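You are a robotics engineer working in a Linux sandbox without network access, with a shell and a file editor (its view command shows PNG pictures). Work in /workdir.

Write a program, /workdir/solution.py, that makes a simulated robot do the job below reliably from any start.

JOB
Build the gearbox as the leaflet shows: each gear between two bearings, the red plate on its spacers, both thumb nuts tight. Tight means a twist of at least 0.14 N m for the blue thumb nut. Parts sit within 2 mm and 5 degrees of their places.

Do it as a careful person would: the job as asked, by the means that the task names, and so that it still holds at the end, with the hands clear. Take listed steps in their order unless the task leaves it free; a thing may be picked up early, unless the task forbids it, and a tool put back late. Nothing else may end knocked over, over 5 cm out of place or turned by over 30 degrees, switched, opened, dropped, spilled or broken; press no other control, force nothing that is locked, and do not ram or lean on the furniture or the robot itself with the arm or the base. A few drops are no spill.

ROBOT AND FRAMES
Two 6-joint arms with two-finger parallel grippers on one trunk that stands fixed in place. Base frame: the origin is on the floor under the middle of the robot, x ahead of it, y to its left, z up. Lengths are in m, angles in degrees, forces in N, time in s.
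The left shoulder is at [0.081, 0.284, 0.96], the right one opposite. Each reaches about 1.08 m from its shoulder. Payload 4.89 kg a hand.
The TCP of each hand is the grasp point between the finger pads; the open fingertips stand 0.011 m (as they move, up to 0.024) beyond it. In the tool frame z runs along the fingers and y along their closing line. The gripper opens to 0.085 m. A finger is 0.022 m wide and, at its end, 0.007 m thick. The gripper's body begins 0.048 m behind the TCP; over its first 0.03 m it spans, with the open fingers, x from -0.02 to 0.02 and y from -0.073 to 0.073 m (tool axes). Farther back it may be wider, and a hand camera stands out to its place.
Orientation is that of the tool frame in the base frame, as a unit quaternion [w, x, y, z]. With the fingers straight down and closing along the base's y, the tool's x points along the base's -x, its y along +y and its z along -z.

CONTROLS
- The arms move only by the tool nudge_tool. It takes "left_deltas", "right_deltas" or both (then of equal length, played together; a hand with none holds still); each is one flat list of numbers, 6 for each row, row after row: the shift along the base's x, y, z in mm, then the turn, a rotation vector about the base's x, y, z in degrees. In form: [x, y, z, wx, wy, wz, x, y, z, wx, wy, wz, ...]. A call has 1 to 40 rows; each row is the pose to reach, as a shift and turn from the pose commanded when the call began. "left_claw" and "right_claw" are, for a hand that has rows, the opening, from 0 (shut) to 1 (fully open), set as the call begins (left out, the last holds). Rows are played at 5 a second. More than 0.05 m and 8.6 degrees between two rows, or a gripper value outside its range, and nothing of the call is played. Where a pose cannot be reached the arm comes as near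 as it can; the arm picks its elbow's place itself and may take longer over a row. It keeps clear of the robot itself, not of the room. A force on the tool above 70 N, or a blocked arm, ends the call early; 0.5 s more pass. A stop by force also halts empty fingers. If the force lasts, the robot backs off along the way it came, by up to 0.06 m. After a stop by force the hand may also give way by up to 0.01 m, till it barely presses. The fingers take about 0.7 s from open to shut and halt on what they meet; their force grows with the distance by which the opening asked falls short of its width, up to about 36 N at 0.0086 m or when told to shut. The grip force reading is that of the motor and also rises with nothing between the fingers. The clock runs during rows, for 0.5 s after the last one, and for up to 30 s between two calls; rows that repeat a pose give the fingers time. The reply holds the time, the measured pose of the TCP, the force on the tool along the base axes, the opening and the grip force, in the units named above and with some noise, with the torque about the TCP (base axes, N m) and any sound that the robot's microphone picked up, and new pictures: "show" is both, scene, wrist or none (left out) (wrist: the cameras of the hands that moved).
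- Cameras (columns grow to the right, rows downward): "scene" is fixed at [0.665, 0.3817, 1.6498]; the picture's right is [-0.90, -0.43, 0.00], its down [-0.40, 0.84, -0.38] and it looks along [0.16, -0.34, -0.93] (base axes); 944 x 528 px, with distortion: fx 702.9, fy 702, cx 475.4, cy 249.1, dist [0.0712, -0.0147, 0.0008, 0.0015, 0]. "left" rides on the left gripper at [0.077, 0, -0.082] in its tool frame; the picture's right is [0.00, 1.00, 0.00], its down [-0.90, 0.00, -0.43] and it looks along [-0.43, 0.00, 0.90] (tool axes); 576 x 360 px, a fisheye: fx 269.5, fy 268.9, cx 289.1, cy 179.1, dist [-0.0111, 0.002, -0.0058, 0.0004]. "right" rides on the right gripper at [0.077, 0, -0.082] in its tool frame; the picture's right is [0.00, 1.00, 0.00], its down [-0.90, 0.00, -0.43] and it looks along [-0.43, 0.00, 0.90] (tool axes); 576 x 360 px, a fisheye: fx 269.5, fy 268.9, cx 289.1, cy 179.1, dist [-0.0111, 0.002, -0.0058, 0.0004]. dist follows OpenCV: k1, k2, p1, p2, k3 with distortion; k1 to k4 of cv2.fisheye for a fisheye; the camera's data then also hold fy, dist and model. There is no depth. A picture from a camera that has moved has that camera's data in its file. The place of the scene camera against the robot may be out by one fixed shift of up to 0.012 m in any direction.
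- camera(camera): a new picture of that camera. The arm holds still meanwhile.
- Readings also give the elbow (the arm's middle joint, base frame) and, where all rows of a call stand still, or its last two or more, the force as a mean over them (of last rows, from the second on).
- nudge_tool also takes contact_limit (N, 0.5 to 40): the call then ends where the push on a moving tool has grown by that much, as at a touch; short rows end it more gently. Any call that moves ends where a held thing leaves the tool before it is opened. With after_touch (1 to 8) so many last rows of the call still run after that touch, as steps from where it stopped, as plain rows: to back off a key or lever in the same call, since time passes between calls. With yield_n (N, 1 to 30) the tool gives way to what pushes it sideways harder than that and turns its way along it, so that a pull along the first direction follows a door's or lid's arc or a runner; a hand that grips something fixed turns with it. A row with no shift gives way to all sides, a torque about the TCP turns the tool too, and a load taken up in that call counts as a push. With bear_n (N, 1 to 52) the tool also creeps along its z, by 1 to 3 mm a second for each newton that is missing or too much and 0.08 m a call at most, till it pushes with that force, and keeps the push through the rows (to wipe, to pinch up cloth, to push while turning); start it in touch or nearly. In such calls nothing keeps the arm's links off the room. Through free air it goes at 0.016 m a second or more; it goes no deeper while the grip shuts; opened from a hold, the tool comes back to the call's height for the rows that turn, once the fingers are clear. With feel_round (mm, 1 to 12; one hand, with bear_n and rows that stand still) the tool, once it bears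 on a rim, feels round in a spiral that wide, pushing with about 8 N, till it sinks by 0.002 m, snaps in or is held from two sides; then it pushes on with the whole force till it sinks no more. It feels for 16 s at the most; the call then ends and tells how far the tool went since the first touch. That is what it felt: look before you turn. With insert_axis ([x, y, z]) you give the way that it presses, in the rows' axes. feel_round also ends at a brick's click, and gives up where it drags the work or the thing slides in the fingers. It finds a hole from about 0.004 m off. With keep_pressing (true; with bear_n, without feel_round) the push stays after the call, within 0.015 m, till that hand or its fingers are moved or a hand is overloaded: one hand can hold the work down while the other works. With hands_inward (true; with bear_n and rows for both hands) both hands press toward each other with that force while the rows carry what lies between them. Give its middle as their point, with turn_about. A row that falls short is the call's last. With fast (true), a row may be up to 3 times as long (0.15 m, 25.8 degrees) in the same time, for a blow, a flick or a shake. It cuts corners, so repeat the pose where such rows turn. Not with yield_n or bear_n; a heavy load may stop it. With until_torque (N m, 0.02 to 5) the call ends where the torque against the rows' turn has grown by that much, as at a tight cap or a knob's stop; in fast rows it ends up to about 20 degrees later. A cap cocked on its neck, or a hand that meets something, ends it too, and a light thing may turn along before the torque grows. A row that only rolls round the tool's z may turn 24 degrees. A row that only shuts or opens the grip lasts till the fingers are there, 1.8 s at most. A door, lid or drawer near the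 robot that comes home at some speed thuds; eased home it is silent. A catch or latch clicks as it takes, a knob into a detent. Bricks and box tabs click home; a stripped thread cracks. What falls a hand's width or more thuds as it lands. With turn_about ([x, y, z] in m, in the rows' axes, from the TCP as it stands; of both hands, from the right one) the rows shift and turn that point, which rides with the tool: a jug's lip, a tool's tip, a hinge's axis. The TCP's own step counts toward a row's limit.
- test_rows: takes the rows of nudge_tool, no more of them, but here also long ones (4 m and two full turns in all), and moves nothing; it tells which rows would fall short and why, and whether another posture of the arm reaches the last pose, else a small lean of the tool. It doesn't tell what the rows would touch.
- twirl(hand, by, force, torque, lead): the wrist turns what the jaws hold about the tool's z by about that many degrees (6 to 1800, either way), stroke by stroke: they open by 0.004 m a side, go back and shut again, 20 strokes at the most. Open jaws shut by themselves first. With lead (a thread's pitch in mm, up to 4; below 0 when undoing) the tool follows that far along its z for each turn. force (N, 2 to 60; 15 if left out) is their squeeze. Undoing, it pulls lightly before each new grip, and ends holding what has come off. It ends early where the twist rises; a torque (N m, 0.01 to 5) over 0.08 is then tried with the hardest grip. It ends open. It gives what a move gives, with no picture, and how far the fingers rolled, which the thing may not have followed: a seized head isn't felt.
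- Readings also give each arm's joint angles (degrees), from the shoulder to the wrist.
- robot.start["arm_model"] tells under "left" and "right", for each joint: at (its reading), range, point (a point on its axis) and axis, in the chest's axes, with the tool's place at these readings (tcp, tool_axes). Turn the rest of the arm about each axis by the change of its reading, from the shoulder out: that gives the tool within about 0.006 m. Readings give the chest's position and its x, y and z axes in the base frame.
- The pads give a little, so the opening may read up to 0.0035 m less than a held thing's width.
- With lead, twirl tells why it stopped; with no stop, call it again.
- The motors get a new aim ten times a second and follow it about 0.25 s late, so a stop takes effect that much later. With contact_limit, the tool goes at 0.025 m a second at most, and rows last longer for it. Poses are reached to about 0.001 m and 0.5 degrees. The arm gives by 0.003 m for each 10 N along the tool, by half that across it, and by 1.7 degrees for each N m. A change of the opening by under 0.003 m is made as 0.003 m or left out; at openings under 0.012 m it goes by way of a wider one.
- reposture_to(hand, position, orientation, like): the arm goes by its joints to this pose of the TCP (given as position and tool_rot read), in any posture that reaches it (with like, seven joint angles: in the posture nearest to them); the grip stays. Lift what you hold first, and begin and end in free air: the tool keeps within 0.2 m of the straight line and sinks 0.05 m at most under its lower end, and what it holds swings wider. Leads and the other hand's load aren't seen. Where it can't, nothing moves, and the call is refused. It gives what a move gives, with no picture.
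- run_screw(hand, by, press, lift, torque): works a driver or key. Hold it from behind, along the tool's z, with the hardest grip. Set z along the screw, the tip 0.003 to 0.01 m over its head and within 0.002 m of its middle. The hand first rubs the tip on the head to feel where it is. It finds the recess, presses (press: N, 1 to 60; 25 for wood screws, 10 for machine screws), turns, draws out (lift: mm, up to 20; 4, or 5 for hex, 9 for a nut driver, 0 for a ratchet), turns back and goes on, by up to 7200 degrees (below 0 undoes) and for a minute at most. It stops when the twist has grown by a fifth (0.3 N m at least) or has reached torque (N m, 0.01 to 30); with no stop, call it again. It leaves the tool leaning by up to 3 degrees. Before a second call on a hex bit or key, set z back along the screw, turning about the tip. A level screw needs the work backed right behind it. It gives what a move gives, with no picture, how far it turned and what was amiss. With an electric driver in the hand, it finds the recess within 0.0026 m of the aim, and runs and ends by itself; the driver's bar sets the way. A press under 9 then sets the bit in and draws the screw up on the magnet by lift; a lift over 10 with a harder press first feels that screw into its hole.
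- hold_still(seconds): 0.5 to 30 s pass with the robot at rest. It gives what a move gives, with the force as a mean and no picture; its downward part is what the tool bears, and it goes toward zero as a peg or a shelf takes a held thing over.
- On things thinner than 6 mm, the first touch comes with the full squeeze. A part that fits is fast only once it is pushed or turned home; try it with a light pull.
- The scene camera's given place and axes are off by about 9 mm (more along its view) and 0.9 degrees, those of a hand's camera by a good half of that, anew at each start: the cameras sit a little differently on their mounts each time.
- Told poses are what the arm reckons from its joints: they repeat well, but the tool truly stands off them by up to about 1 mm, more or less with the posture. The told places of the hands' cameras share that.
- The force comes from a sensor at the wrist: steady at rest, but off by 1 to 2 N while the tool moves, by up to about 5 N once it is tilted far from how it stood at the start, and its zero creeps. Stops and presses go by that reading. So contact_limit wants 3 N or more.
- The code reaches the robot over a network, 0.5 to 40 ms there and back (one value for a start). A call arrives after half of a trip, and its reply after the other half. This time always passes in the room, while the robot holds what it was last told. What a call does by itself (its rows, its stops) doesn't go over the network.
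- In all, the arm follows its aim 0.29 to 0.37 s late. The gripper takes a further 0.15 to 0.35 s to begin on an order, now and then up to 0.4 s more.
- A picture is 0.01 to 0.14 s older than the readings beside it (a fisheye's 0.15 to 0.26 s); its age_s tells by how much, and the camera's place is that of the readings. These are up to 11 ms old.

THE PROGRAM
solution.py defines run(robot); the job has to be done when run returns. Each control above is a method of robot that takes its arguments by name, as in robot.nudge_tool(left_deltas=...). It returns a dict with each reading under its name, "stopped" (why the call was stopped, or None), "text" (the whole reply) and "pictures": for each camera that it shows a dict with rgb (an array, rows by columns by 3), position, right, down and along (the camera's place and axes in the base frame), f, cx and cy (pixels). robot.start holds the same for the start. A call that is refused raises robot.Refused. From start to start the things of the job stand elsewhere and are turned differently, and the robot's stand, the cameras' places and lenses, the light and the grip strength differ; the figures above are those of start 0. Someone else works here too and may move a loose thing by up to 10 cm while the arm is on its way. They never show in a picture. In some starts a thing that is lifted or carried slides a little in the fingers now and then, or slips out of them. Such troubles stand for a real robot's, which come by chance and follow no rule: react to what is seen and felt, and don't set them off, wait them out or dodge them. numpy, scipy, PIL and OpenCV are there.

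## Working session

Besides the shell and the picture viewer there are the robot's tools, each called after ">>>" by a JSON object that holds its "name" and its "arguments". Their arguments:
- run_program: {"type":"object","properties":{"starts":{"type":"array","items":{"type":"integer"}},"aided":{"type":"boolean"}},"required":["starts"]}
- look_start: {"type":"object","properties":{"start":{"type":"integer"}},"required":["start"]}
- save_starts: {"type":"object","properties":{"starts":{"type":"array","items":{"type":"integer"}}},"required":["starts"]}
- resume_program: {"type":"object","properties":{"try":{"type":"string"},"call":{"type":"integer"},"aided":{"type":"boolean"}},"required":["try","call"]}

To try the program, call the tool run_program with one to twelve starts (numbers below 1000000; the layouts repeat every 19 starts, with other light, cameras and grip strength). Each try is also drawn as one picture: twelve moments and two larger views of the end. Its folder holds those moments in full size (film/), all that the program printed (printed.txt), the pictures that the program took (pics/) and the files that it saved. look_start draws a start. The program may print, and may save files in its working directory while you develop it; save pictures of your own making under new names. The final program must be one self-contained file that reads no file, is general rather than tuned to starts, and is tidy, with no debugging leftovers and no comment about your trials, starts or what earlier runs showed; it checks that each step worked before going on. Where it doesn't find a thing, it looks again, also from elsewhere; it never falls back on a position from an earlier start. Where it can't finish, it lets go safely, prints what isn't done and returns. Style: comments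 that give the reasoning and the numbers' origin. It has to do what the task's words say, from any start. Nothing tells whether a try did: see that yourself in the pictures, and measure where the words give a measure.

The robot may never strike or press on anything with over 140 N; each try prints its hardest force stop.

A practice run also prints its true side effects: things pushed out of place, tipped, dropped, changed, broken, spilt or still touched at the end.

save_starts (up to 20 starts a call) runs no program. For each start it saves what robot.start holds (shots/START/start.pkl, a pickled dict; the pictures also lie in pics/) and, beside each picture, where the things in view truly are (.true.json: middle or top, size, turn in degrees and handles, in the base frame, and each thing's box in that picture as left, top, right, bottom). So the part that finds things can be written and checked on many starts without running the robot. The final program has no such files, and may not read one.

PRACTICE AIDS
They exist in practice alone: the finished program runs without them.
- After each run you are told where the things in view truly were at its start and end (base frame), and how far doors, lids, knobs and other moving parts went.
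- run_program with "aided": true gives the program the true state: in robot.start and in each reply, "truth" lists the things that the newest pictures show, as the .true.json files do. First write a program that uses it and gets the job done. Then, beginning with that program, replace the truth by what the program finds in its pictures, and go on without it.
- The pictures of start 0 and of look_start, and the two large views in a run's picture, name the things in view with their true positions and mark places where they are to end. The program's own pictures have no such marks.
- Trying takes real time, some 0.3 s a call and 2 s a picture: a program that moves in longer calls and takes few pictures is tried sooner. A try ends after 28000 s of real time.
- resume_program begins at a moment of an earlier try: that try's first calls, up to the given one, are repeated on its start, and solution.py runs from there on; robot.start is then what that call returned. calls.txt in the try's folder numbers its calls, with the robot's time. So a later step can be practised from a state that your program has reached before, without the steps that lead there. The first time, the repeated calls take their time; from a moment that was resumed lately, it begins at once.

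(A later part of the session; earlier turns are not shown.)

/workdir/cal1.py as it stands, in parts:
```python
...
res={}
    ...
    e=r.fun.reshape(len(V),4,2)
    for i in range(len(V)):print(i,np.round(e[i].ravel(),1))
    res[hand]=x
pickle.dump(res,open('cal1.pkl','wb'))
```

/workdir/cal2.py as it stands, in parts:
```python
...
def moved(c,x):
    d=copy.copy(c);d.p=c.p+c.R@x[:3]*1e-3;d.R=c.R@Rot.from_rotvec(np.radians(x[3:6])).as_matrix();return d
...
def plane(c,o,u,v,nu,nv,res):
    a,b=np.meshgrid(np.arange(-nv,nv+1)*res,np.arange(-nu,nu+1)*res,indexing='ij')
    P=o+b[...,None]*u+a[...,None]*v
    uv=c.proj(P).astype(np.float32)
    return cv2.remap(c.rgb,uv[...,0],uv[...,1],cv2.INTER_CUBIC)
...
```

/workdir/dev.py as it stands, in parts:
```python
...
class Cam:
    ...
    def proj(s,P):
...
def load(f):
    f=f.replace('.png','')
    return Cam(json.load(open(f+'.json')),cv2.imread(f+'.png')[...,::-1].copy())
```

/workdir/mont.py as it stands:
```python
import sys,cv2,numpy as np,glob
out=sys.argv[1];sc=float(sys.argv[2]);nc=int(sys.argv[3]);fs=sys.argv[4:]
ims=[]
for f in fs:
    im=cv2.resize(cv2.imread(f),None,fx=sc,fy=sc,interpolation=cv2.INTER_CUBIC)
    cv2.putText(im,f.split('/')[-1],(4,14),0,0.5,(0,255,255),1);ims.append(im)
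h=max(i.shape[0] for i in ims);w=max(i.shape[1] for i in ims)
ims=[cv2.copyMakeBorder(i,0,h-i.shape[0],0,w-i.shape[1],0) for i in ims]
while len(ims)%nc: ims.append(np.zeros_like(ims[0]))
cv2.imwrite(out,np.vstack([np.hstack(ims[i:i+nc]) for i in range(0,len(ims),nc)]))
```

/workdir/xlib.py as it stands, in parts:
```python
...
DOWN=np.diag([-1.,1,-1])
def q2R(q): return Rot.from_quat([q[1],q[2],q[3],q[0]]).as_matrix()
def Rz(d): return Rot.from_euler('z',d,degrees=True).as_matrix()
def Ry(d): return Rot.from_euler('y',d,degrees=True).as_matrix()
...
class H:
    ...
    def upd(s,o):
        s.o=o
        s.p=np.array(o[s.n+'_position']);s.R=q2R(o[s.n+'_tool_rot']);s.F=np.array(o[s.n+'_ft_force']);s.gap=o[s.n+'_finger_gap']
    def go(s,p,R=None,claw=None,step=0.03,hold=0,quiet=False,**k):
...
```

```bash
cd /workdir; cat > cal3.py <<'E'
from cal2 import *
from xlib import q2R
L=pickle.load(open('runs/005_start1/log.pkl','rb'))
out=[];raw=[]
for k in (1,3,5,7):
    o=L[k];h=list(o['pictures'])[0];oth='left' if h=='right' else 'right'
    c=moved(Cam(o['pictures'][h],o['pictures'][h]['rgb']),res[h])
    p=np.array(o[oth+'_position']);R=q2R(o[oth+'_tool_rot'])
    im=plane(c,p+R[:,2]*0.022,R[:,1],R[:,2],400,300,0.0001).copy()
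    for t in range(0,801,50): cv2.line(im,(t,0),(t,8 if t%100 else 16),(0,255,0),1)
    for t in range(0,601,50): cv2.line(im,(0,t),(8 if t%100 else 16,t),(0,255,0),1)
    out.append(im)
cv2.imwrite('v/a.png',np.vstack([np.hstack(out[:2]),np.hstack(out[2:])])[...,::-1])
E
python3 cal3.py; python3 mont.py v/b.png 0.8 4 $(ls runs/005_start1/pics/*.png | grep -v 000_)
```

```text
(no output)
```

View /workdir/v/a.png

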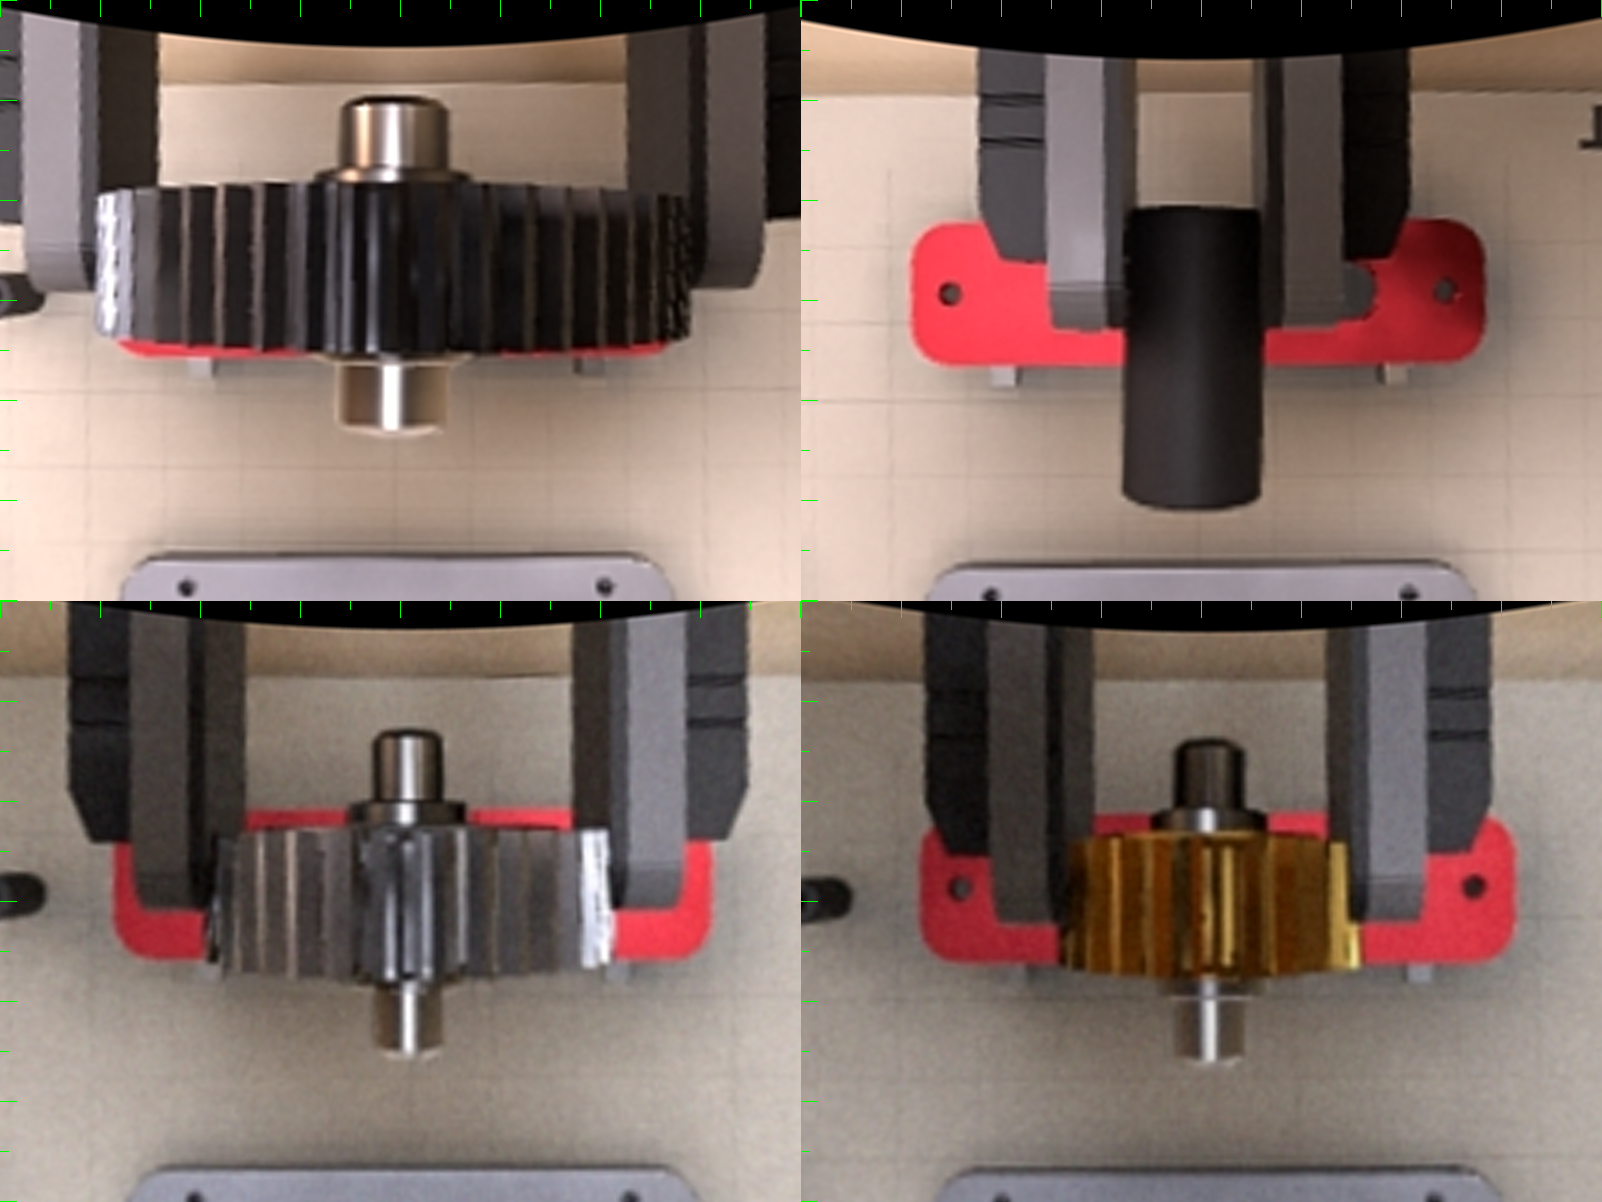

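View /workdir/v/b.png

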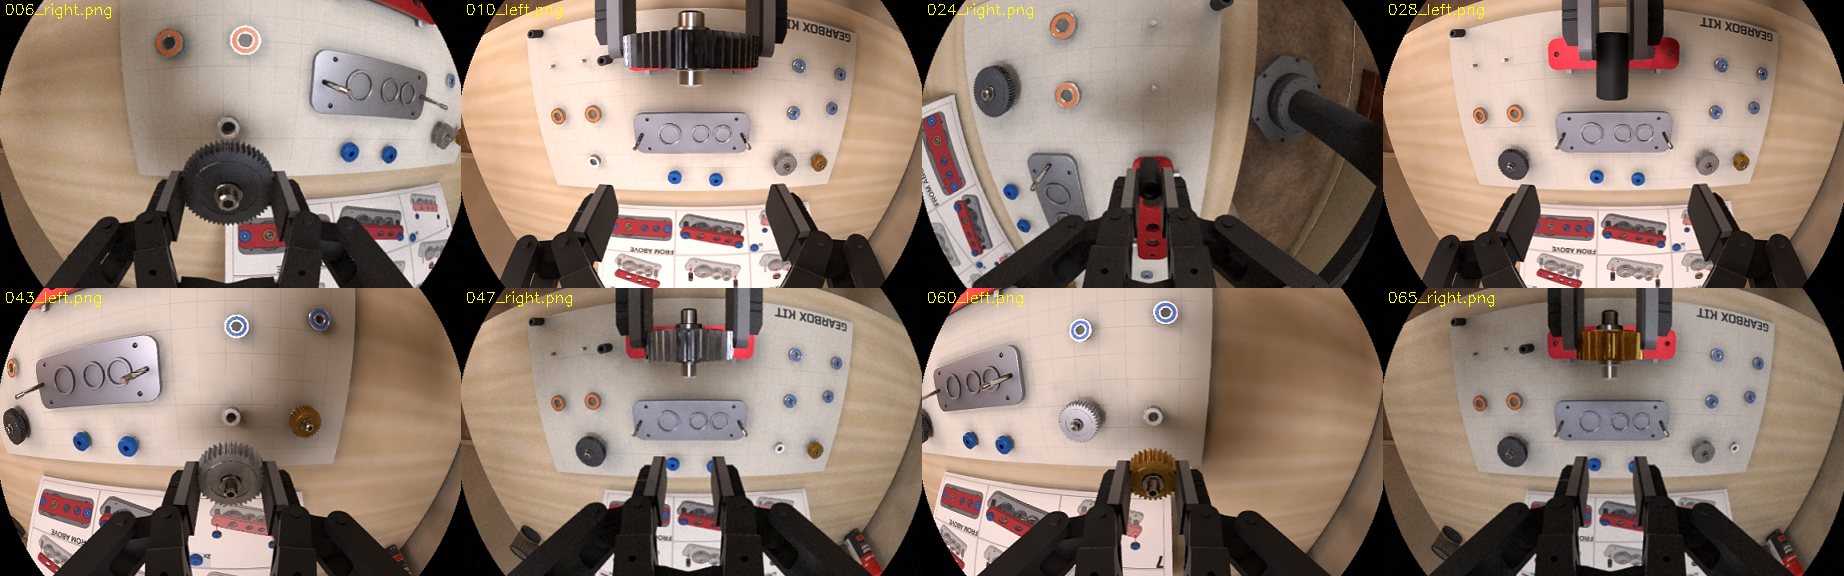

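```bash
cd /workdir
cat >> xlib.py <<'E'
def tip(g): return np.interp(g,[0,.012,.025,.038,.051,.064,.085],[.024,.0246,.024,.0229,.0208,.018,.0111])
C={'right':np.array([824.49,0.91])*1e-3,'left':np.array([824.7,0.33])*1e-3}
def site(h,s): return C[h.n]+s*np.array([-0.0052,1])
def pick(h,xy,d,ztip,R):
    h.go([*xy,0.88],R,claw=min(1,(d+0.014)/0.085),quiet=True)
    h.go([*xy,ztip+tip(d)],R,step=0.015,hold=1,quiet=True)
    h.go(h.cp,claw=0,hold=1)
    h.go([*xy,0.88],R,quiet=True)
def place(h,xy,d,ztip,R,above=0.012,show='none',lim=6):
    h.go([*xy,0.88],R,quiet=True)
    h.go([*xy,ztip+tip(d)+above],R,step=0.02,hold=1,quiet=True)
    h.go([*xy,ztip+tip(d)-0.006],R,step=0.002,contact_limit=lim)
    print('   tip z at touch',round(h.p[2]-tip(d),4),'expected',ztip)
    h.go(h.cp,claw=(d+0.010)/0.085,hold=2,quiet=True)
    h.go(h.cp+[0,0,0.03],hold=1);h.cp=h.p.copy()
    h.go([*xy,0.87],R,show=show,hold=2,quiet=True)
RL=Rz(-90)@DOWN;RR=Rz(90)@DOWN
E
cat > solution.py <<'E'
import sys; sys.path.insert(0,'/workdir')
from xlib import *
def run(robot):
    r=H(robot,'right');l=H(robot,'left')
    def L(): r.go([0.72,-0.3,0.98],quiet=True)
    def Rr(): l.go([0.72,0.3,0.98],quiet=True)
    pick(l,[0.79,0.16],0.022,0.7525,RL);place(l,site(l,0.0129),0.022,0.7605,RL)
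    pick(l,[0.715,0.16],0.022,0.7525,RL);place(l,site(l,0.04575),0.022,0.7605,RL)
    Rr()
    pick(r,[0.79,-0.155],0.028,0.7525,RR);place(r,site(r,-0.0325),0.028,0.7605,RR)
    print('gears')
    pick(r,[0.875,-0.17],0.053,0.762,RR);place(r,site(r,-0.0325),0.053,0.768,RR,show='wrist');L()
    pick(l,[0.875,0.155],0.037,0.762,RL);place(l,site(l,0.0129),0.037,0.768,RL,above=0.02)
    pick(l,[0.875,0.225],0.027,0.762,RL);place(l,site(l,0.04575),0.027,0.768,RL,above=0.02,show='wrist')
    print('upper')
    pick(l,[0.778,0.236],0.022,0.7505,RL);place(l,site(l,0.0129),0.022,0.7845,RL)
    pick(l,[0.718,0.243],0.022,0.7505,RL);place(l,site(l,0.04575),0.022,0.7845,RL);Rr()
    pick(r,[0.79,-0.225],0.028,0.7505,RR);place(r,site(r,-0.0325),0.028,0.7845,RR,show='wrist')
    print('spacers')
    pick(r,[0.708,-0.12],0.014,0.764,RR);place(r,site(r,0.076),0.014,0.772,RR,above=0.055)
    pick(r,[0.645,-0.245],0.014,0.764,RR);place(r,site(r,-0.076),0.014,0.772,RR,above=0.055,show='wrist')
    print('plate')
    pick(r,[0.705,0],0.044,0.756,RR)
    r.go([0.705,0,0.88],hold=2,show='wrist')
    place(r,site(r,0),0.044,0.784,Rz(0.3)@RR,above=0.028,show='wrist')
    print('nut')
    pick(r,[0.903,-0.029],0.022,0.752,DOWN)
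    r.go([*site(r,-0.076),0.88],DOWN)
    r.go([*site(r,-0.076),0.84],DOWN,hold=2,show='wrist')
    r.go([*site(r,-0.076),0.81],DOWN,step=0.002,contact_limit=4)
    print('nut bottom',r.p[2]-tip(0.022)-0.004)
E
```

```text
(no output)
```

>>> {"name": "run_program", "arguments": {"starts": [1], "aided": true}}

```text
start 1: the program ran to its end; ended at 250 s after 131 calls; force stops 1, the hardest at 70 N; side effects: none; picture: runs/006_start1/film.png
truly, at the start (base frame, m): small sealed bearing middle [0.778, 0.236, 0.752], turned -44.0 degrees; small sealed bearing middle [0.79, 0.16, 0.752], turned -90.0 degrees; small gear middle [0.875, 0.225, 0.767], turned -90.0 degrees; small sealed bearing middle [0.718, 0.243, 0.752], turned -177.0 degrees; small sealed bearing middle [0.715, 0.16, 0.752], turned -90.0 degrees; medium gear middle [0.875, 0.155, 0.767], turned -90.0 degrees; large sealed bearing middle [0.79, -0.155, 0.752], turned -90.0 degrees; large sealed bearing middle [0.79, -0.225, 0.752], turned -90.0 degrees; large gear middle [0.875, -0.17, 0.767], turned -90.0 degrees; gearbox top plate middle [0.705, 0.0, 0.76], turned -90.0 degrees; spacer sleeve middle [0.708, -0.12, 0.762], turned -55.0 degrees; spacer sleeve middle [0.645, -0.245, 0.762], turned -128.0 degrees; blue thumb nut middle [0.908, 0.04, 0.755], turned -90.0 degrees; blue thumb nut middle [0.903, -0.029, 0.755], turned -57.0 degrees; gearbox kit board middle [0.79, 0.0, 0.751], turned -90.0 degrees; gearbox base plate middle [0.825, 0.0, 0.777], turned -90.0 degrees
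truly, at the end (base frame, m): small sealed bearing middle [0.824, 0.014, 0.786], turned -44.0 degrees; small gear middle [0.824, 0.046, 0.773], turned -90.0 degrees; small sealed bearing middle [0.824, 0.046, 0.786], turned -177.0 degrees; medium gear middle [0.825, 0.014, 0.773], turned -90.0 degrees; large sealed bearing middle [0.824, -0.032, 0.786], turned -90.0 degrees; large gear middle [0.824, -0.032, 0.773], turned -90.0 degrees; gearbox top plate middle [0.824, 0.001, 0.789], turned -90.0 degrees; blue thumb nut middle [0.908, 0.04, 0.755], turned -90.0 degrees; blue thumb nut middle [0.903, -0.028, 0.755], turned -57.0 degrees; gearbox base plate middle [0.825, 0.0, 0.777], turned -90.0 degrees; gearbox kit board middle [0.79, 0.0, 0.751], turned -90.0 degrees; gearbox leaflet middle [1.077, 0.035, 0.873], turned -91.0 degrees
as was asked; the commanded pose now ']
   tip z at touch 0.7846 expected 0.7845
r [ 0.8248 -0.0315  0.8383] err [-0.1  0.2 -0.2] [ 0.   0.2 -0.2] [-0.5, -1.3, -0.7] 0.0376 0.0 171.6 []
spacers
r [ 0.708  -0.12    0.7885] err [-0.1 -0.4 -0. ] [ 0.   0.2 -0.2] [-0.6, -0.9, -0.2] 0.0136 41.7 178.5 []
r [0.8241 0.0769 0.7905] err [-0.2 -0.6  5.8] [ 0.   0.2 -0.2] [0.1, -1.2, 1.3] 0.0136 42.2 190.2 ['stopped in row 31 (right hand): the force on the tool changed by as much as was asked; the commanded pose now ']
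   tip z at touch 0.7718 expected 0.772
r [0.8239 0.0763 0.8263] err [0.  0.4 0.2] [ 0.   0.2 -0.2] [-0.1, -0.3, -0.4] 0.0244 0.0 193.1 []
r [ 0.645  -0.245   0.7885] err [ 0.1 -0.3 -0.2] [ 0.   0.2 -0.2] [0.0, -1.3, 0.0] 0.014 42.1 201.6 []
r [ 0.8249 -0.0751  0.7905] err [ 0.1 -0.5  5.7] [ 0.   0.2 -0.2] [0.0, 0.1, -0.3] 0.014 41.8 213.6 ['stopped in row 31 (right hand): the force on the tool changed by as much as was asked; the commanded pose now ']
   tip z at touch 0.7717 expected 0.772
r [ 0.825  -0.0756  0.8262] err [ 0.1  0.  -0.1] [ 0.   0.2 -0.2] [0.6, -1.1, -1.2] 0.0236 0.1 216.4 []
plate
r [0.705  0.     0.7779] err [-0.1  0.5 -0. ] [ 0.   0.  -0.2] [0.2, -1.1, 0.1] 0.044 41.6 223.9 []
r [0.705 0.    0.88 ] err [-0.8  0.4 -0.2] [ 0.   0.  -0.2] [0.7, 0.0, -2.1] 0.044 41.8 226.6 []
r [0.8245 0.0009 0.7999] err [0.2 0.4 6.5] [ 0.   0.  -0.5] [-0.3, -0.9, -0.1] 0.044 41.8 233.6 ['stopped in row 18 (right hand): the force on the tool changed by as much as was asked; the commanded pose now ']
   tip z at touch 0.7845 expected 0.784
r [0.8247 0.0013 0.8364] err [-0.5 -0.1 -0.7] [0. 0. 0.] [0.2, -0.2, -0.4] 0.0536 0.1 236.4 []
nut
r [ 0.903  -0.029   0.7761] err [-19.6   3.4   9.7] [-1.  -0.8 21.8] [0.0, -0.5, -0.4] 0.0 32.8 244.0 ['stops so far: 1, the hardest at 70 N', 'stopped in row 1 (right hand): the force on the tool passed its limit at 70 N (the readings are from after the']
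r [ 0.8249 -0.0751  0.88  ] err [ -9.9  -0.3 -35.8] [-1.2 -1.2 21.9] [0.1, 0.0, -0.9] 0.006 0.2 246.8 ['stops so far: 1, the hardest at 70 N']
r [ 0.8249 -0.0751  0.84  ] err [ -7.6  -3.4 -12.2] [-1.5 -2.3 21.8] [-9.7, -13.6, 42.0] 0.0084 8.1 248.8 ['stops so far: 1, the hardest at 70 N']
r [ 0.8249 -0.0751  0.81  ] err [-6.4 -2.5 16.3] [-1.3 -2.2 22. ] [-0.4, -0.4, -1.5] 0.006 0.0 249.6 ['stops so far: 1, the hardest at 70 N', 'stopped in row 1 (right hand): the force on the tool changed by as much as was asked; the commanded pose now l']
nut bottom 0.7981615384615385
```

```bash
cd /workdir; grep -E "touch|^[a-z]+$" runs/006_start1/printed.txt | cut -c1-80; sed -n 118,131p runs/006_start1/calls.txt;  python3 mont.py v/b.png 1.0 3 $(ls runs/006_start1/pics/*.png | grep -v 000_); ls runs/006_start1/film
```

```text
   tip z at touch 0.7606 expected 0.7605
   tip z at touch 0.7604 expected 0.7605
   tip z at touch 0.7608 expected 0.7605
gears
   tip z at touch 0.7685 expected 0.768
   tip z at touch 0.7678 expected 0.768
   tip z at touch 0.7686 expected 0.768
upper
   tip z at touch 0.7841 expected 0.7845
   tip z at touch 0.784 expected 0.7845
   tip z at touch 0.7846 expected 0.7845
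spacers
   tip z at touch 0.7718 expected 0.772
   tip z at touch 0.7717 expected 0.772
plate
   tip z at touch 0.7845 expected 0.784
nut
118 226.6 s nudge_tool
119 228.0 s nudge_tool
120 229.4 s nudge_tool
121 233.6 s nudge_tool
122 235.2 s nudge_tool
123 236.4 s nudge_tool
124 237.9 s nudge_tool
125 240.5 s nudge_tool
126 242.7 s nudge_tool
127 244.0 s nudge_tool
128 245.2 s nudge_tool
129 246.8 s nudge_tool
130 248.8 s nudge_tool
131 249.6 s nudge_tool
00_0s.png
01_17s.png
02_34s.png
03_51s.png
04_67s.png
05_84s.png
06_104s.png
07_125s.png
08_147s.png
09_177s.png
10_214s.png
11_250s.png
```

View /workdir/v/b.png

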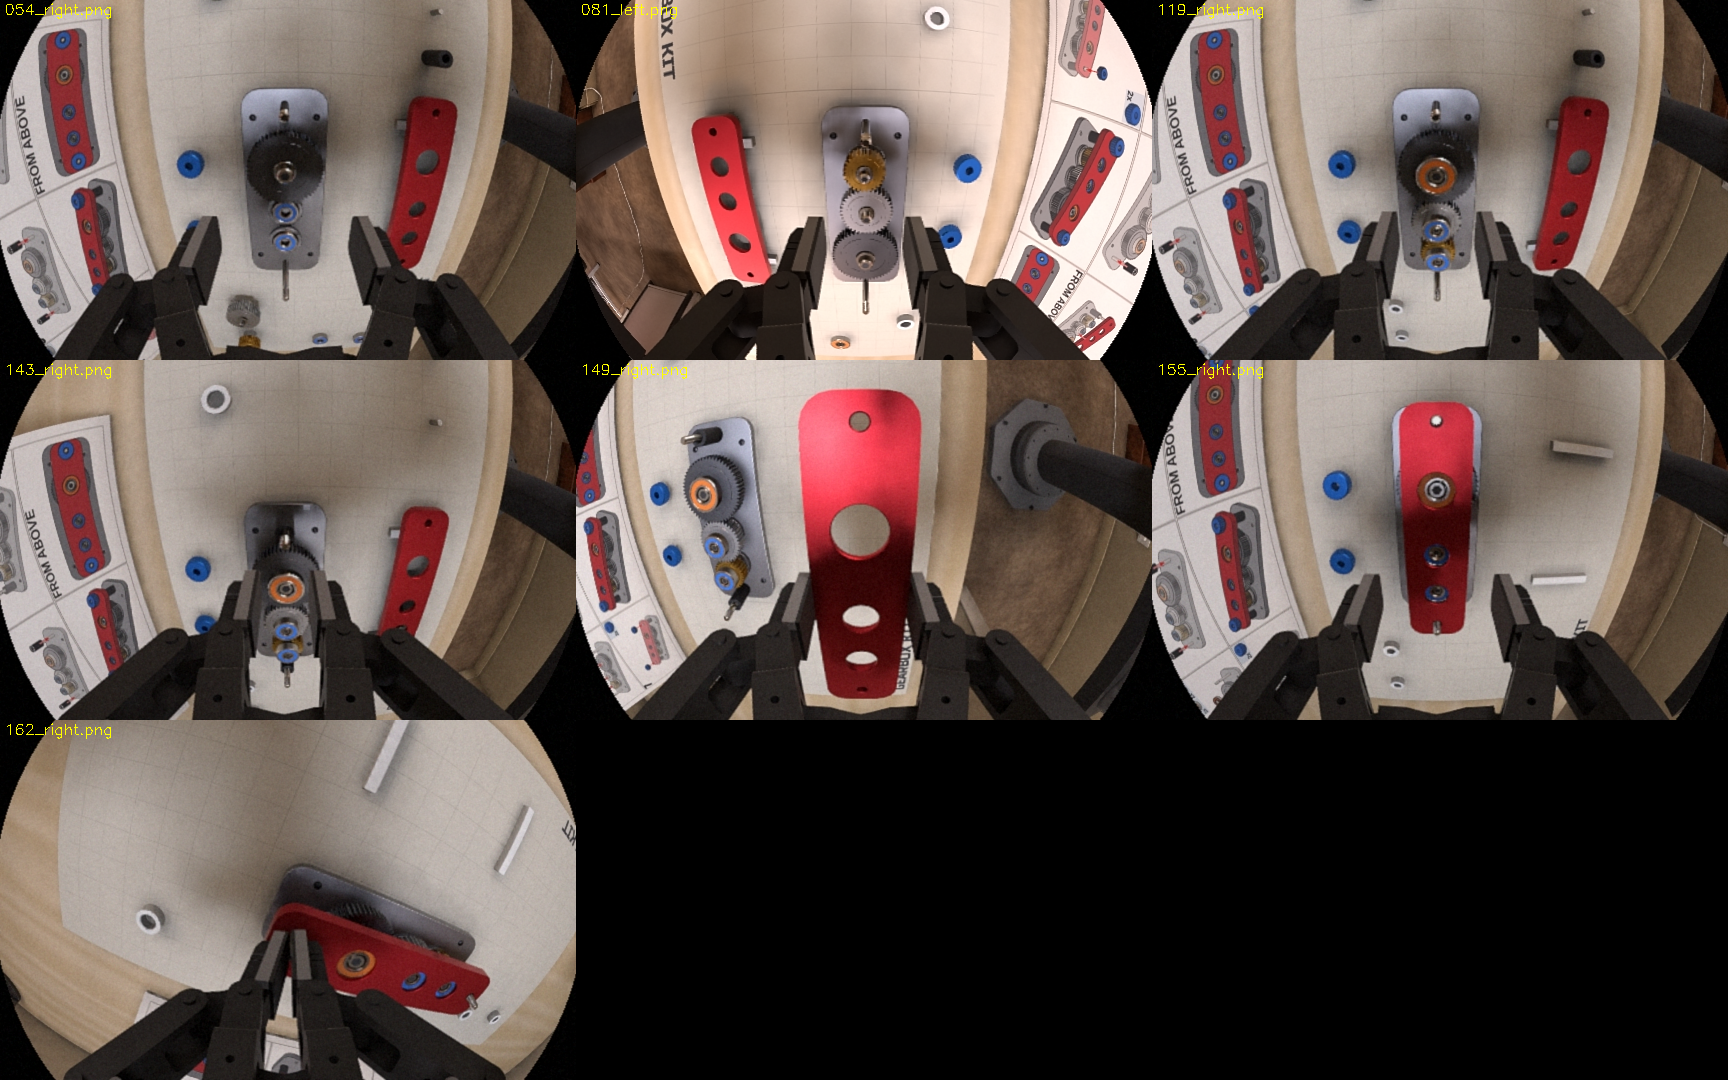

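View /workdir/runs/006_start1/film.png

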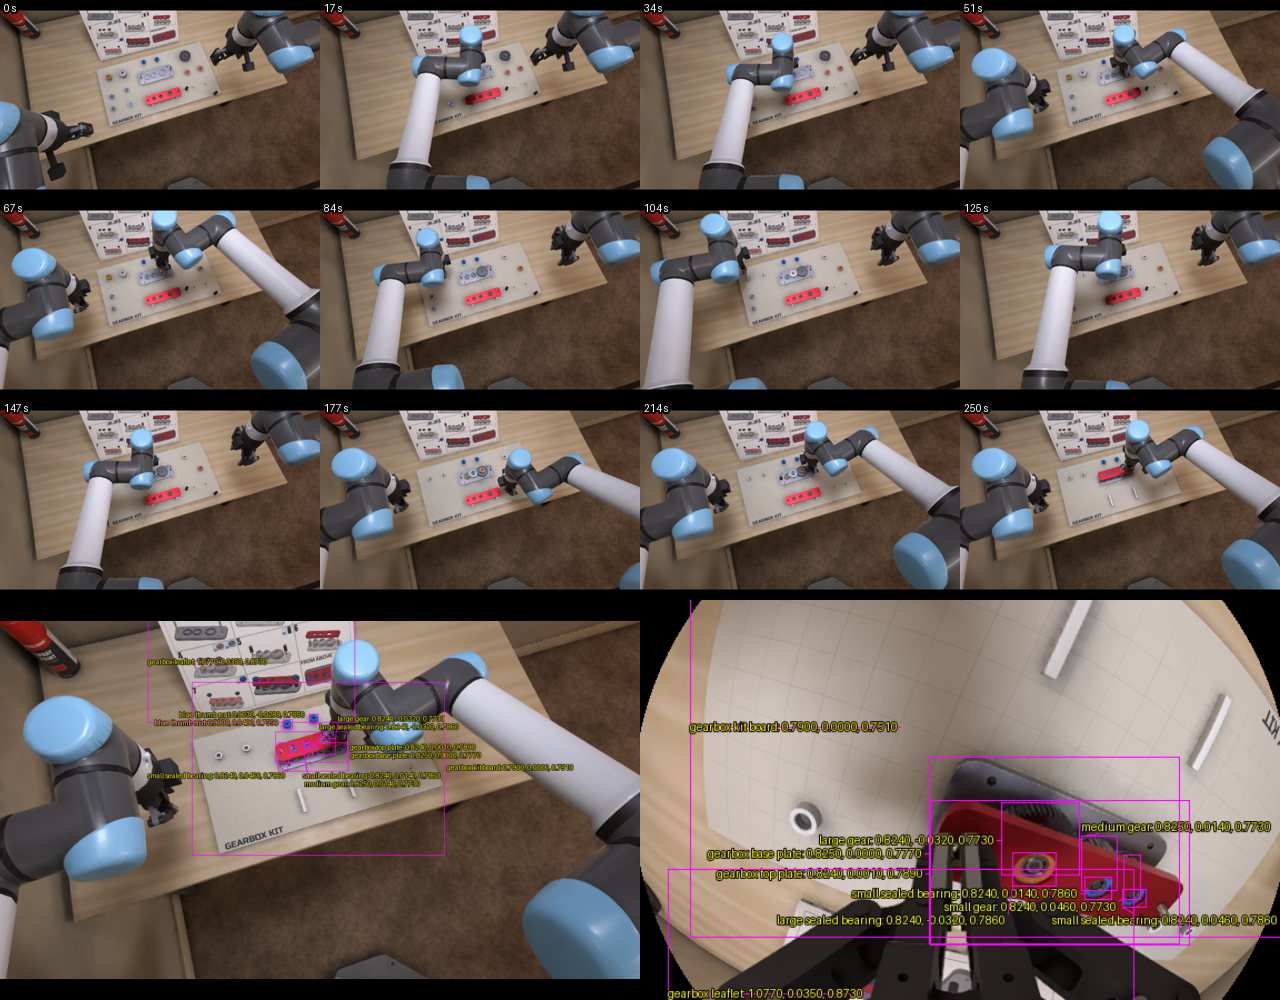

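```bash
cd /workdir
cat > solution.py <<'E'
import sys; sys.path.insert(0,'/workdir')
from xlib import *
def run(robot):
    r=H(robot,'right');l=H(robot,'left')
    r.go([0.72,-0.3,0.98],quiet=True)
    R=Rz(-20)@Ry(-12)@DOWN
    z=R[:,2]
    G=np.array([0.908,0.04,0.758])
    P=G-z*0.020
    l.go([0.80,0.1,0.9],R,claw=0.45)
    l.go(P-z*0.07,hold=2,show='wrist')
    l.go(P,step=0.015,hold=1)
    l.go(P,claw=0,hold=1)
    l.go(P-z*0.09,hold=2,show='wrist')
    T=np.r_[site(l,0.076),0.805+0.010+0.008]-z*0.020
    l.go(T+[0,0,0.03]);l.go(T,hold=2,show='wrist')
    l.go(T-[0,0,0.02],step=0.002,contact_limit=4)
    print('nut bottom',(l.p+z*0.020)[2]-0.010)
    l.go(l.cp,claw=0.4,hold=2)
    l.go(l.cp+[0,0,0.03],hold=1);l.cp=l.p.copy()
    S=site(l,0.076)
    o=l.go([*S,0.87],DOWN,hold=2,show='both')
    print([t for t in o['truth'] if 'nut' in t['name']])
    l.go([*S,0.8035+0.024],DOWN,step=0.01,hold=1)
    for i in range(4):
        o=robot.twirl(hand='left',by=720,force=15,torque=0.2,lead=1.0)
        print(o['text'].split('\n')[1:6],[x for x in o['text'].split('\n') if not x.startswith(('t:','left_','right_','chest'))],o['t'],o['left_joint angles'])
        print({k:v for k,v in o.items() if not k.startswith(('left_','right_','chest','text','truth'))})
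        if o['stopped']:break
    l.upd(o);l.cp=l.p.copy();l.cR=l.R.copy()
    l.go(l.cp+[0,0,0.05],hold=2,show='both')
E
```

```text
(no output)
```

>>> {"name": "resume_program", "arguments": {"try": "006_start1", "call": 124, "aided": true}}

```text
start 1: the program ran to its end; ended at 430 s after 18 calls; force stops 0; side effects: none; picture: runs/007_start1/film.png
truly, at the start (base frame, m): small sealed bearing middle [0.778, 0.236, 0.752], turned -44.0 degrees; small sealed bearing middle [0.79, 0.16, 0.752], turned -90.0 degrees; small gear middle [0.875, 0.225, 0.767], turned -90.0 degrees; small sealed bearing middle [0.718, 0.243, 0.752], turned -177.0 degrees; small sealed bearing middle [0.715, 0.16, 0.752], turned -90.0 degrees; medium gear middle [0.875, 0.155, 0.767], turned -90.0 degrees; large sealed bearing middle [0.79, -0.155, 0.752], turned -90.0 degrees; large sealed bearing middle [0.79, -0.225, 0.752], turned -90.0 degrees; large gear middle [0.875, -0.17, 0.767], turned -90.0 degrees; gearbox top plate middle [0.705, 0.0, 0.76], turned -90.0 degrees; spacer sleeve middle [0.708, -0.12, 0.762], turned -55.0 degrees; spacer sleeve middle [0.645, -0.245, 0.762], turned -128.0 degrees; blue thumb nut middle [0.908, 0.04, 0.755], turned -90.0 degrees; blue thumb nut middle [0.903, -0.029, 0.755], turned -57.0 degrees; gearbox kit board middle [0.79, 0.0, 0.751], turned -90.0 degrees; gearbox base plate middle [0.825, 0.0, 0.777], turned -90.0 degrees
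truly, at the end (base frame, m): small sealed bearing middle [0.823, 0.015, 0.786], turned -43.0 degrees; small gear middle [0.823, 0.047, 0.773], turned -89.0 degrees; small sealed bearing middle [0.823, 0.047, 0.786], turned -176.0 degrees; medium gear middle [0.824, 0.014, 0.773], turned -89.0 degrees; large sealed bearing middle [0.824, -0.031, 0.786], turned -89.0 degrees; large gear middle [0.824, -0.031, 0.773], turned -89.0 degrees; gearbox top plate middle [0.824, 0.002, 0.789], turned -89.0 degrees; blue thumb nut middle [0.823, 0.077, 0.8], turned -111.0 degrees; blue thumb nut middle [0.903, -0.029, 0.755], turned -57.0 degrees; gearbox base plate middle [0.824, 0.001, 0.777], turned -89.0 degrees; gearbox kit board middle [0.79, 0.0, 0.751], turned -90.0 degrees; gearbox leaflet middle [1.077, 0.035, 0.873], turned -91.0 degrees
h as was asked; the commanded pose now l']
nut bottom 0.7991370479853239
l [0.8198 0.0778 0.8287] err [ 1.1 -0.3  0. ] [-0.1  0.1  0.1] [-0.1, 0.2, 0.2] 0.0344 0.1 257.1 []
l [0.8198 0.0778 0.8587] err [ 0.5 -0.3 -0.1] [-0.1  0.1  0.1] [-0.3, 0.1, -0.4] 0.0344 0.2 258.3 []
l [0.8243 0.0763 0.87  ] err [-0.4 -0.3  0. ] [ 0.1 -0.1  0. ] [-0.2, -0.1, -0.1] 0.0344 0.0 260.0 []
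[{'name': 'blue thumb nut', 'centre': [0.824, 0.076, 0.806], 'size': [0.022, 0.022, 0.014], 'yaw': -91.0, 'tilt': 0, 'foot_top_z': [0.799, 0.813]}, {'name': 'blue thumb nut', 'centre': [0.903, -0.029, 0.755], 'size': [0.022, 0.022, 0.014], 'yaw': -57.0, 'tilt': 0, 'foot_top_z': [0.748, 0.762]}]
l [0.8243 0.0763 0.8275] err [ 0.2 -0.6 -0.3] [ 0.1 -0.1 -0.1] [-0.3, 0.5, 0.9] 0.0344 0.1 261.8 []
['left_position: [0.8238, 0.0764, 0.8265]', 'left_tool_rot: [0.003, 0.0, 1.0, 0.001]', 'left_ft_force: [-0.3, 0.2, -0.1]', 'left_mean force: [-0.25, 0.18, 0.08]', 'left_wrist_torque: [-0.03, -0.03, 0.01]'] ['fingers rolled: 720.0', 'strokes: 6'] 312.4 [15.1, 56.5, 0.0, 52.4, 109.2, 90.2, 15.1]
{'stopped': None, 't': 312.4, 'fingers rolled': 720.0, 'strokes': 6, 'pictures': {}}
['left_position: [0.8232, 0.0769, 0.8252]', 'left_tool_rot: [0.007, 0.001, 1.0, 0.002]', 'left_ft_force: [-1.0, 0.0, 0.0]', 'left_mean force: [-0.81, 0.1, 0.14]', 'left_wrist_torque: [-0.01, -0.12, 0.0]'] ['fingers rolled: 720.0', 'strokes: 6'] 363.6 [15.1, 56.3, 0.0, 53.0, 110.0, 90.4, 15.0]
{'stopped': None, 't': 363.6, 'fingers rolled': 720.0, 'strokes': 6, 'pictures': {}}
['left_position: [0.8227, 0.0773, 0.8234]', 'left_tool_rot: [0.007, -0.002, 1.0, 0.002]', 'left_ft_force: [-0.5, 0.1, -0.2]', 'left_mean force: [-0.2, 0.05, -0.12]', 'left_wrist_torque: [-0.03, -0.06, 0.0]'] ['fingers rolled: 720.0', 'strokes: 6'] 415.9 [15.1, 56.3, 0.0, 53.4, 110.3, 90.4, 15.3]
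{'stopped': None, 't': 415.9, 'fingers rolled': 720.0, 'strokes': 6, 'pictures': {}}
['left_position: [0.8227, 0.0773, 0.8234]', 'left_tool_rot: [0.007, 0.168, 0.986, 0.001]', 'left_ft_force: [0.0, 0.1, -0.2]', 'left_mean force: [-0.03, 0.13, -0.17]', 'left_wrist_torque: [-0.03, 0.01, 0.01]'] ['fingers rolled: 10.0', 'strokes: 2', 'stopped: the twist at the wrist rose to the torque asked for'] 429.0 [15.0, 56.2, 0.0, 53.6, 110.6, 90.1, -4.4]
{'stopped': 'the twist at the wrist rose to the torque asked for', 't': 429.0, 'fingers rolled': 10.0, 'strokes': 2, 'pictures': {}}
l [0.8227 0.0773 0.8734] err [-0.4 -0.2 -0. ] [0. 0. 0.] [0.1, 0.5, 0.0] 0.0328 0.1 430.4 []
```

```bash
cd /workdir
cat >> cal1.py <<'E'
    if 1:
        pass
E
python3 - <<'E'
s=open('/workdir/cal1.py').read()
s=s.replace("    res[hand]=x\n","""    res[hand]=x
    M=np.array([[a*24,b*66,0] for a in(1,-1) for b in(1,-1)])
    Rc=np.array([[0,1,0],[-.9023,0,-.4311],[-.4311,0,.9023]]).T
    for sub in [range(15),(0,3,11),(3,11,7),(0,3,11,7),(3,11,4,12),(0,3,11,4,12),(2,10,7),(3,11,7,6),(3,11,7,5,6),(0,1,3,11,7)]:
        def g(v):
            S=M@Rot.from_euler('z',v[9],degrees=True).as_matrix().T+v[6:9]
            return np.r_[np.concatenate([moved(V[i],v[:6]).proj(S[j]*1e-3)-uv for i,j,uv,_ in obs if i in sub]),v[:3]/5*.3,v[3:6]/.6*.3]
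        q=least_squares(g,np.r_[np.zeros(6),825,0,756,0],loss='cauchy',f_scale=0.7).x
        # apparent place (tool frame) of the fingertip point
        T=Rc.T@(np.array([0,0,40])-[77,0,-82])
        dT=q[:3]+np.cross(np.radians(q[3:6]),T)
        print(str(sub).ljust(18),np.round(Rc@dT,2),np.round(q[6:],2))
""").replace("    for i in range(len(V)):print(i,np.round(e[i].ravel(),1))\n","")
open('/workdir/cal1b.py','w').write(s)
E
python3 cal1b.py | grep -E "^(\(|range)"
```

```text
  File "/workdir/cal1b.py", line 56
    if 1:
IndentationError: unexpected indent
```

```bash
cd /workdir; head -n -2 cal1b.py > t && mv t cal1b.py; head -n -2 cal1.py > t && mv t cal1.py; python3 cal1b.py | grep -E "^(\(|range)"
```

```text
range(0, 15)       [-0.04  2.44 -2.92] [8.2449e+02 8.9000e-01 7.5653e+02 1.9000e-01]
(0, 3, 11)         [-0.04  2.56 -1.6 ] [ 8.2467e+02  8.9000e-01  7.5527e+02 -8.0000e-02]
(3, 11, 7)         [-0.01  2.66 -2.57] [ 8.2469e+02  9.1000e-01  7.5628e+02 -2.9000e-01]
(0, 3, 11, 7)      [-0.01  2.54 -2.61] [ 8.2467e+02  9.3000e-01  7.5629e+02 -7.0000e-02]
(3, 11, 4, 12)     [-0.05  2.62 -2.47] [8.2465e+02 9.6000e-01 7.5628e+02 4.0000e-02]
(0, 3, 11, 4, 12)  [-0.08  2.53 -2.6 ] [8.2462e+02 9.5000e-01 7.5632e+02 1.5000e-01]
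(2, 10, 7)         [ 0.11  2.1  -2.26] [8.2446e+02 6.2000e-01 7.5586e+02 3.4000e-01]
(3, 11, 7, 6)      [-0.02  2.52 -2.72] [ 8.2462e+02  9.0000e-01  7.5643e+02 -1.2000e-01]
(3, 11, 7, 5, 6)   [-0.    2.4  -2.79] [ 8.2457e+02  9.1000e-01  7.5648e+02 -1.0000e-02]
(0, 1, 3, 11, 7)   [ 0.    2.46 -2.6 ] [8.2464e+02 9.3000e-01 7.5631e+02 1.6000e-01]
range(0, 15)       [-1.3   0.42  2.8 ] [8.2471e+02 3.1000e-01 7.5746e+02 2.4000e-01]
(0, 3, 11)         [-1.22  0.39  0.36] [ 8.2493e+02  2.0000e-01  7.5997e+02 -5.0000e-02]
(3, 11, 7)         [-1.28  0.44  3.16] [8.2479e+02 2.1000e-01 7.5704e+02 3.0000e-02]
(0, 3, 11, 7)      [-1.18  0.46  3.72] [8.2487e+02 2.0000e-01 7.5665e+02 1.0000e-02]
(3, 11, 4, 12)     [-1.39  0.47  3.16] [8.2480e+02 3.3000e-01 7.5692e+02 4.1000e-01]
(0, 3, 11, 4, 12)  [-1.26  0.48  3.65] [8.2488e+02 3.1000e-01 7.5673e+02 3.2000e-01]
(2, 10, 7)         [-1.38  0.38  3.29] [8.2472e+02 2.3000e-01 7.5695e+02 3.1000e-01]
(3, 11, 7, 6)      [-1.3   0.48  2.95] [ 8.2480e+02  2.0000e-01  7.5718e+02 -1.0000e-02]
(3, 11, 7, 5, 6)   [-1.31  0.35  2.69] [8.2472e+02 2.3000e-01 7.5742e+02 2.0000e-01]
(0, 1, 3, 11, 7)   [-1.12  0.44  3.55] [8.2483e+02 2.1000e-01 7.5681e+02 1.2000e-01]
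```

```bash
cd /workdir; cat > t1.py <<'E'
import pickle
from dev import *
from xlib import q2R
Rc=np.array([[0,1,0],[-.9023,0,-.4311],[-.4311,0,.9023]]).T
for run in('003','005'):
  L=pickle.load(open(f'runs/{run}_start1/log.pkl','rb'))
  for o in L:
    if 't' not in o: continue
    h=list(o['pictures'])[0];c=Cam(o['pictures'][h]);R=c.R@Rc.T;p=np.array(o[h+'_position'])
    print(h[0],np.round(p,3),np.round((c.p-p-R@[.077,0,-.082])*1e3,2),np.round(Rot.from_matrix(R@q2R(o[h+'_tool_rot']).T).as_rotvec(degrees=True),2))
E
python3 t1.py
```

```text
r [ 0.828 -0.     0.834] [-0.47  0.92 -0.35] [0.01 0.12 0.04]
r [0.807 0.    0.872] [-0.47  0.62 -0.26] [0.04 0.16 0.12]
r [0.827 0.003 0.834] [-0.31  0.75 -0.37] [-0.04  0.14  0.04]
r [0.825 0.004 0.835] [-0.38  0.68 -0.31] [-0.    0.07  0.05]
r [0.8   0.004 0.835] [-0.43  0.95 -0.04] [0.   0.11 0.06]
r [ 0.825 -0.02   0.835] [-0.81  0.79 -0.55] [-0.06  0.1   0.15]
r [0.824 0.022 0.835] [-0.65  0.61 -0.35] [0.05 0.03 0.1 ]
r [ 0.797 -0.005  0.834] [-0.34  0.83 -0.51] [-0.04  0.14  0.08]
r [ 0.828 -0.03   0.835] [-0.72  1.14 -0.58] [0.04 0.18 0.11]
r [0.828 0.019 0.834] [-0.38  0.55 -0.31] [0.01 0.11 0.02]
r [ 0.827 -0.008  0.835] [-0.43  0.8  -0.47] [0.02 0.18 0.05]
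r [ 0.824 -0.009  0.835] [-0.43  0.81  0.13] [0.09 0.1  0.06]
r [ 0.8   -0.009  0.835] [-0.22  0.66 -0.2 ] [-0.01  0.03  0.14]
r [ 0.825 -0.033  0.835] [-0.41  0.75 -0.37] [-0.02 -0.01  0.08]
r [0.824 0.004 0.853] [-0.35  0.5  -0.06] [0.09 0.09 0.05]
l [0.828 0.    0.835] [-0.01  0.2   0.  ] [0.01 0.15 0.06]
l [ 0.807 -0.     0.872] [-0.23 -0.03 -0.02] [-0.01  0.09  0.07]
l [0.828 0.003 0.835] [-0.3   0.2   0.07] [0.01 0.14 0.01]
l [0.825 0.004 0.835] [-0.14 -0.08  0.02] [-0.06  0.08  0.09]
l [0.8   0.003 0.835] [-0.23  0.56  0.15] [-0.04 -0.04  0.06]
l [ 0.823 -0.019  0.835] [-0.18  0.62  0.12] [0.   0.02 0.11]
l [0.822 0.03  0.835] [-0.13  0.07  0.37] [-0.02  0.14  0.05]
l [0.796 0.002 0.834] [-0.05  0.34 -0.02] [0.11 0.09 0.09]
l [ 0.824 -0.021  0.835] [ 0.01  0.24 -0.31] [0.03 0.18 0.12]
l [0.824 0.029 0.835] [-0.28  0.18 -0.01] [0.05 0.08 0.13]
l [0.822 0.001 0.835] [-0.15  0.15  0.18] [0.04 0.14 0.09]
l [0.82  0.001 0.834] [-0.23 -0.18 -0.02] [0.07 0.12 0.18]
l [0.795 0.    0.835] [-0.28  0.04  0.14] [0.05 0.06 0.02]
l [ 0.817 -0.021  0.835] [-0.16  0.33  0.08] [0.04 0.03 0.1 ]
l [0.817 0.016 0.853] [0.23 0.31 0.02] [0.09 0.09 0.05]
r [ 0.875 -0.17   0.87 ] [-0.32  0.98 -0.21] [0.03 0.08 0.1 ]
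l [0.774 0.    0.975] [-0.44  0.09  0.07] [-0.01  0.09  0.08]
r [ 0.708 -0.12   0.87 ] [-0.48  0.64 -0.36] [-0.05 -0.    0.03]
l [ 0.775 -0.     0.975] [-0.18  0.22  0.33] [0.01 0.13 0.08]
l [0.874 0.155 0.87 ] [-0.41  0.48  0.2 ] [0.07 0.08 0.04]
r [0.774 0.    0.975] [-0.41  0.69 -0.52] [0.06 0.1  0.05]
l [0.875 0.225 0.87 ] [-0.05  0.12  0.06] [-0.04  0.11  0.06]
r [0.775 0.    0.975] [-0.56  0.89 -0.35] [0.06 0.11 0.13]
```

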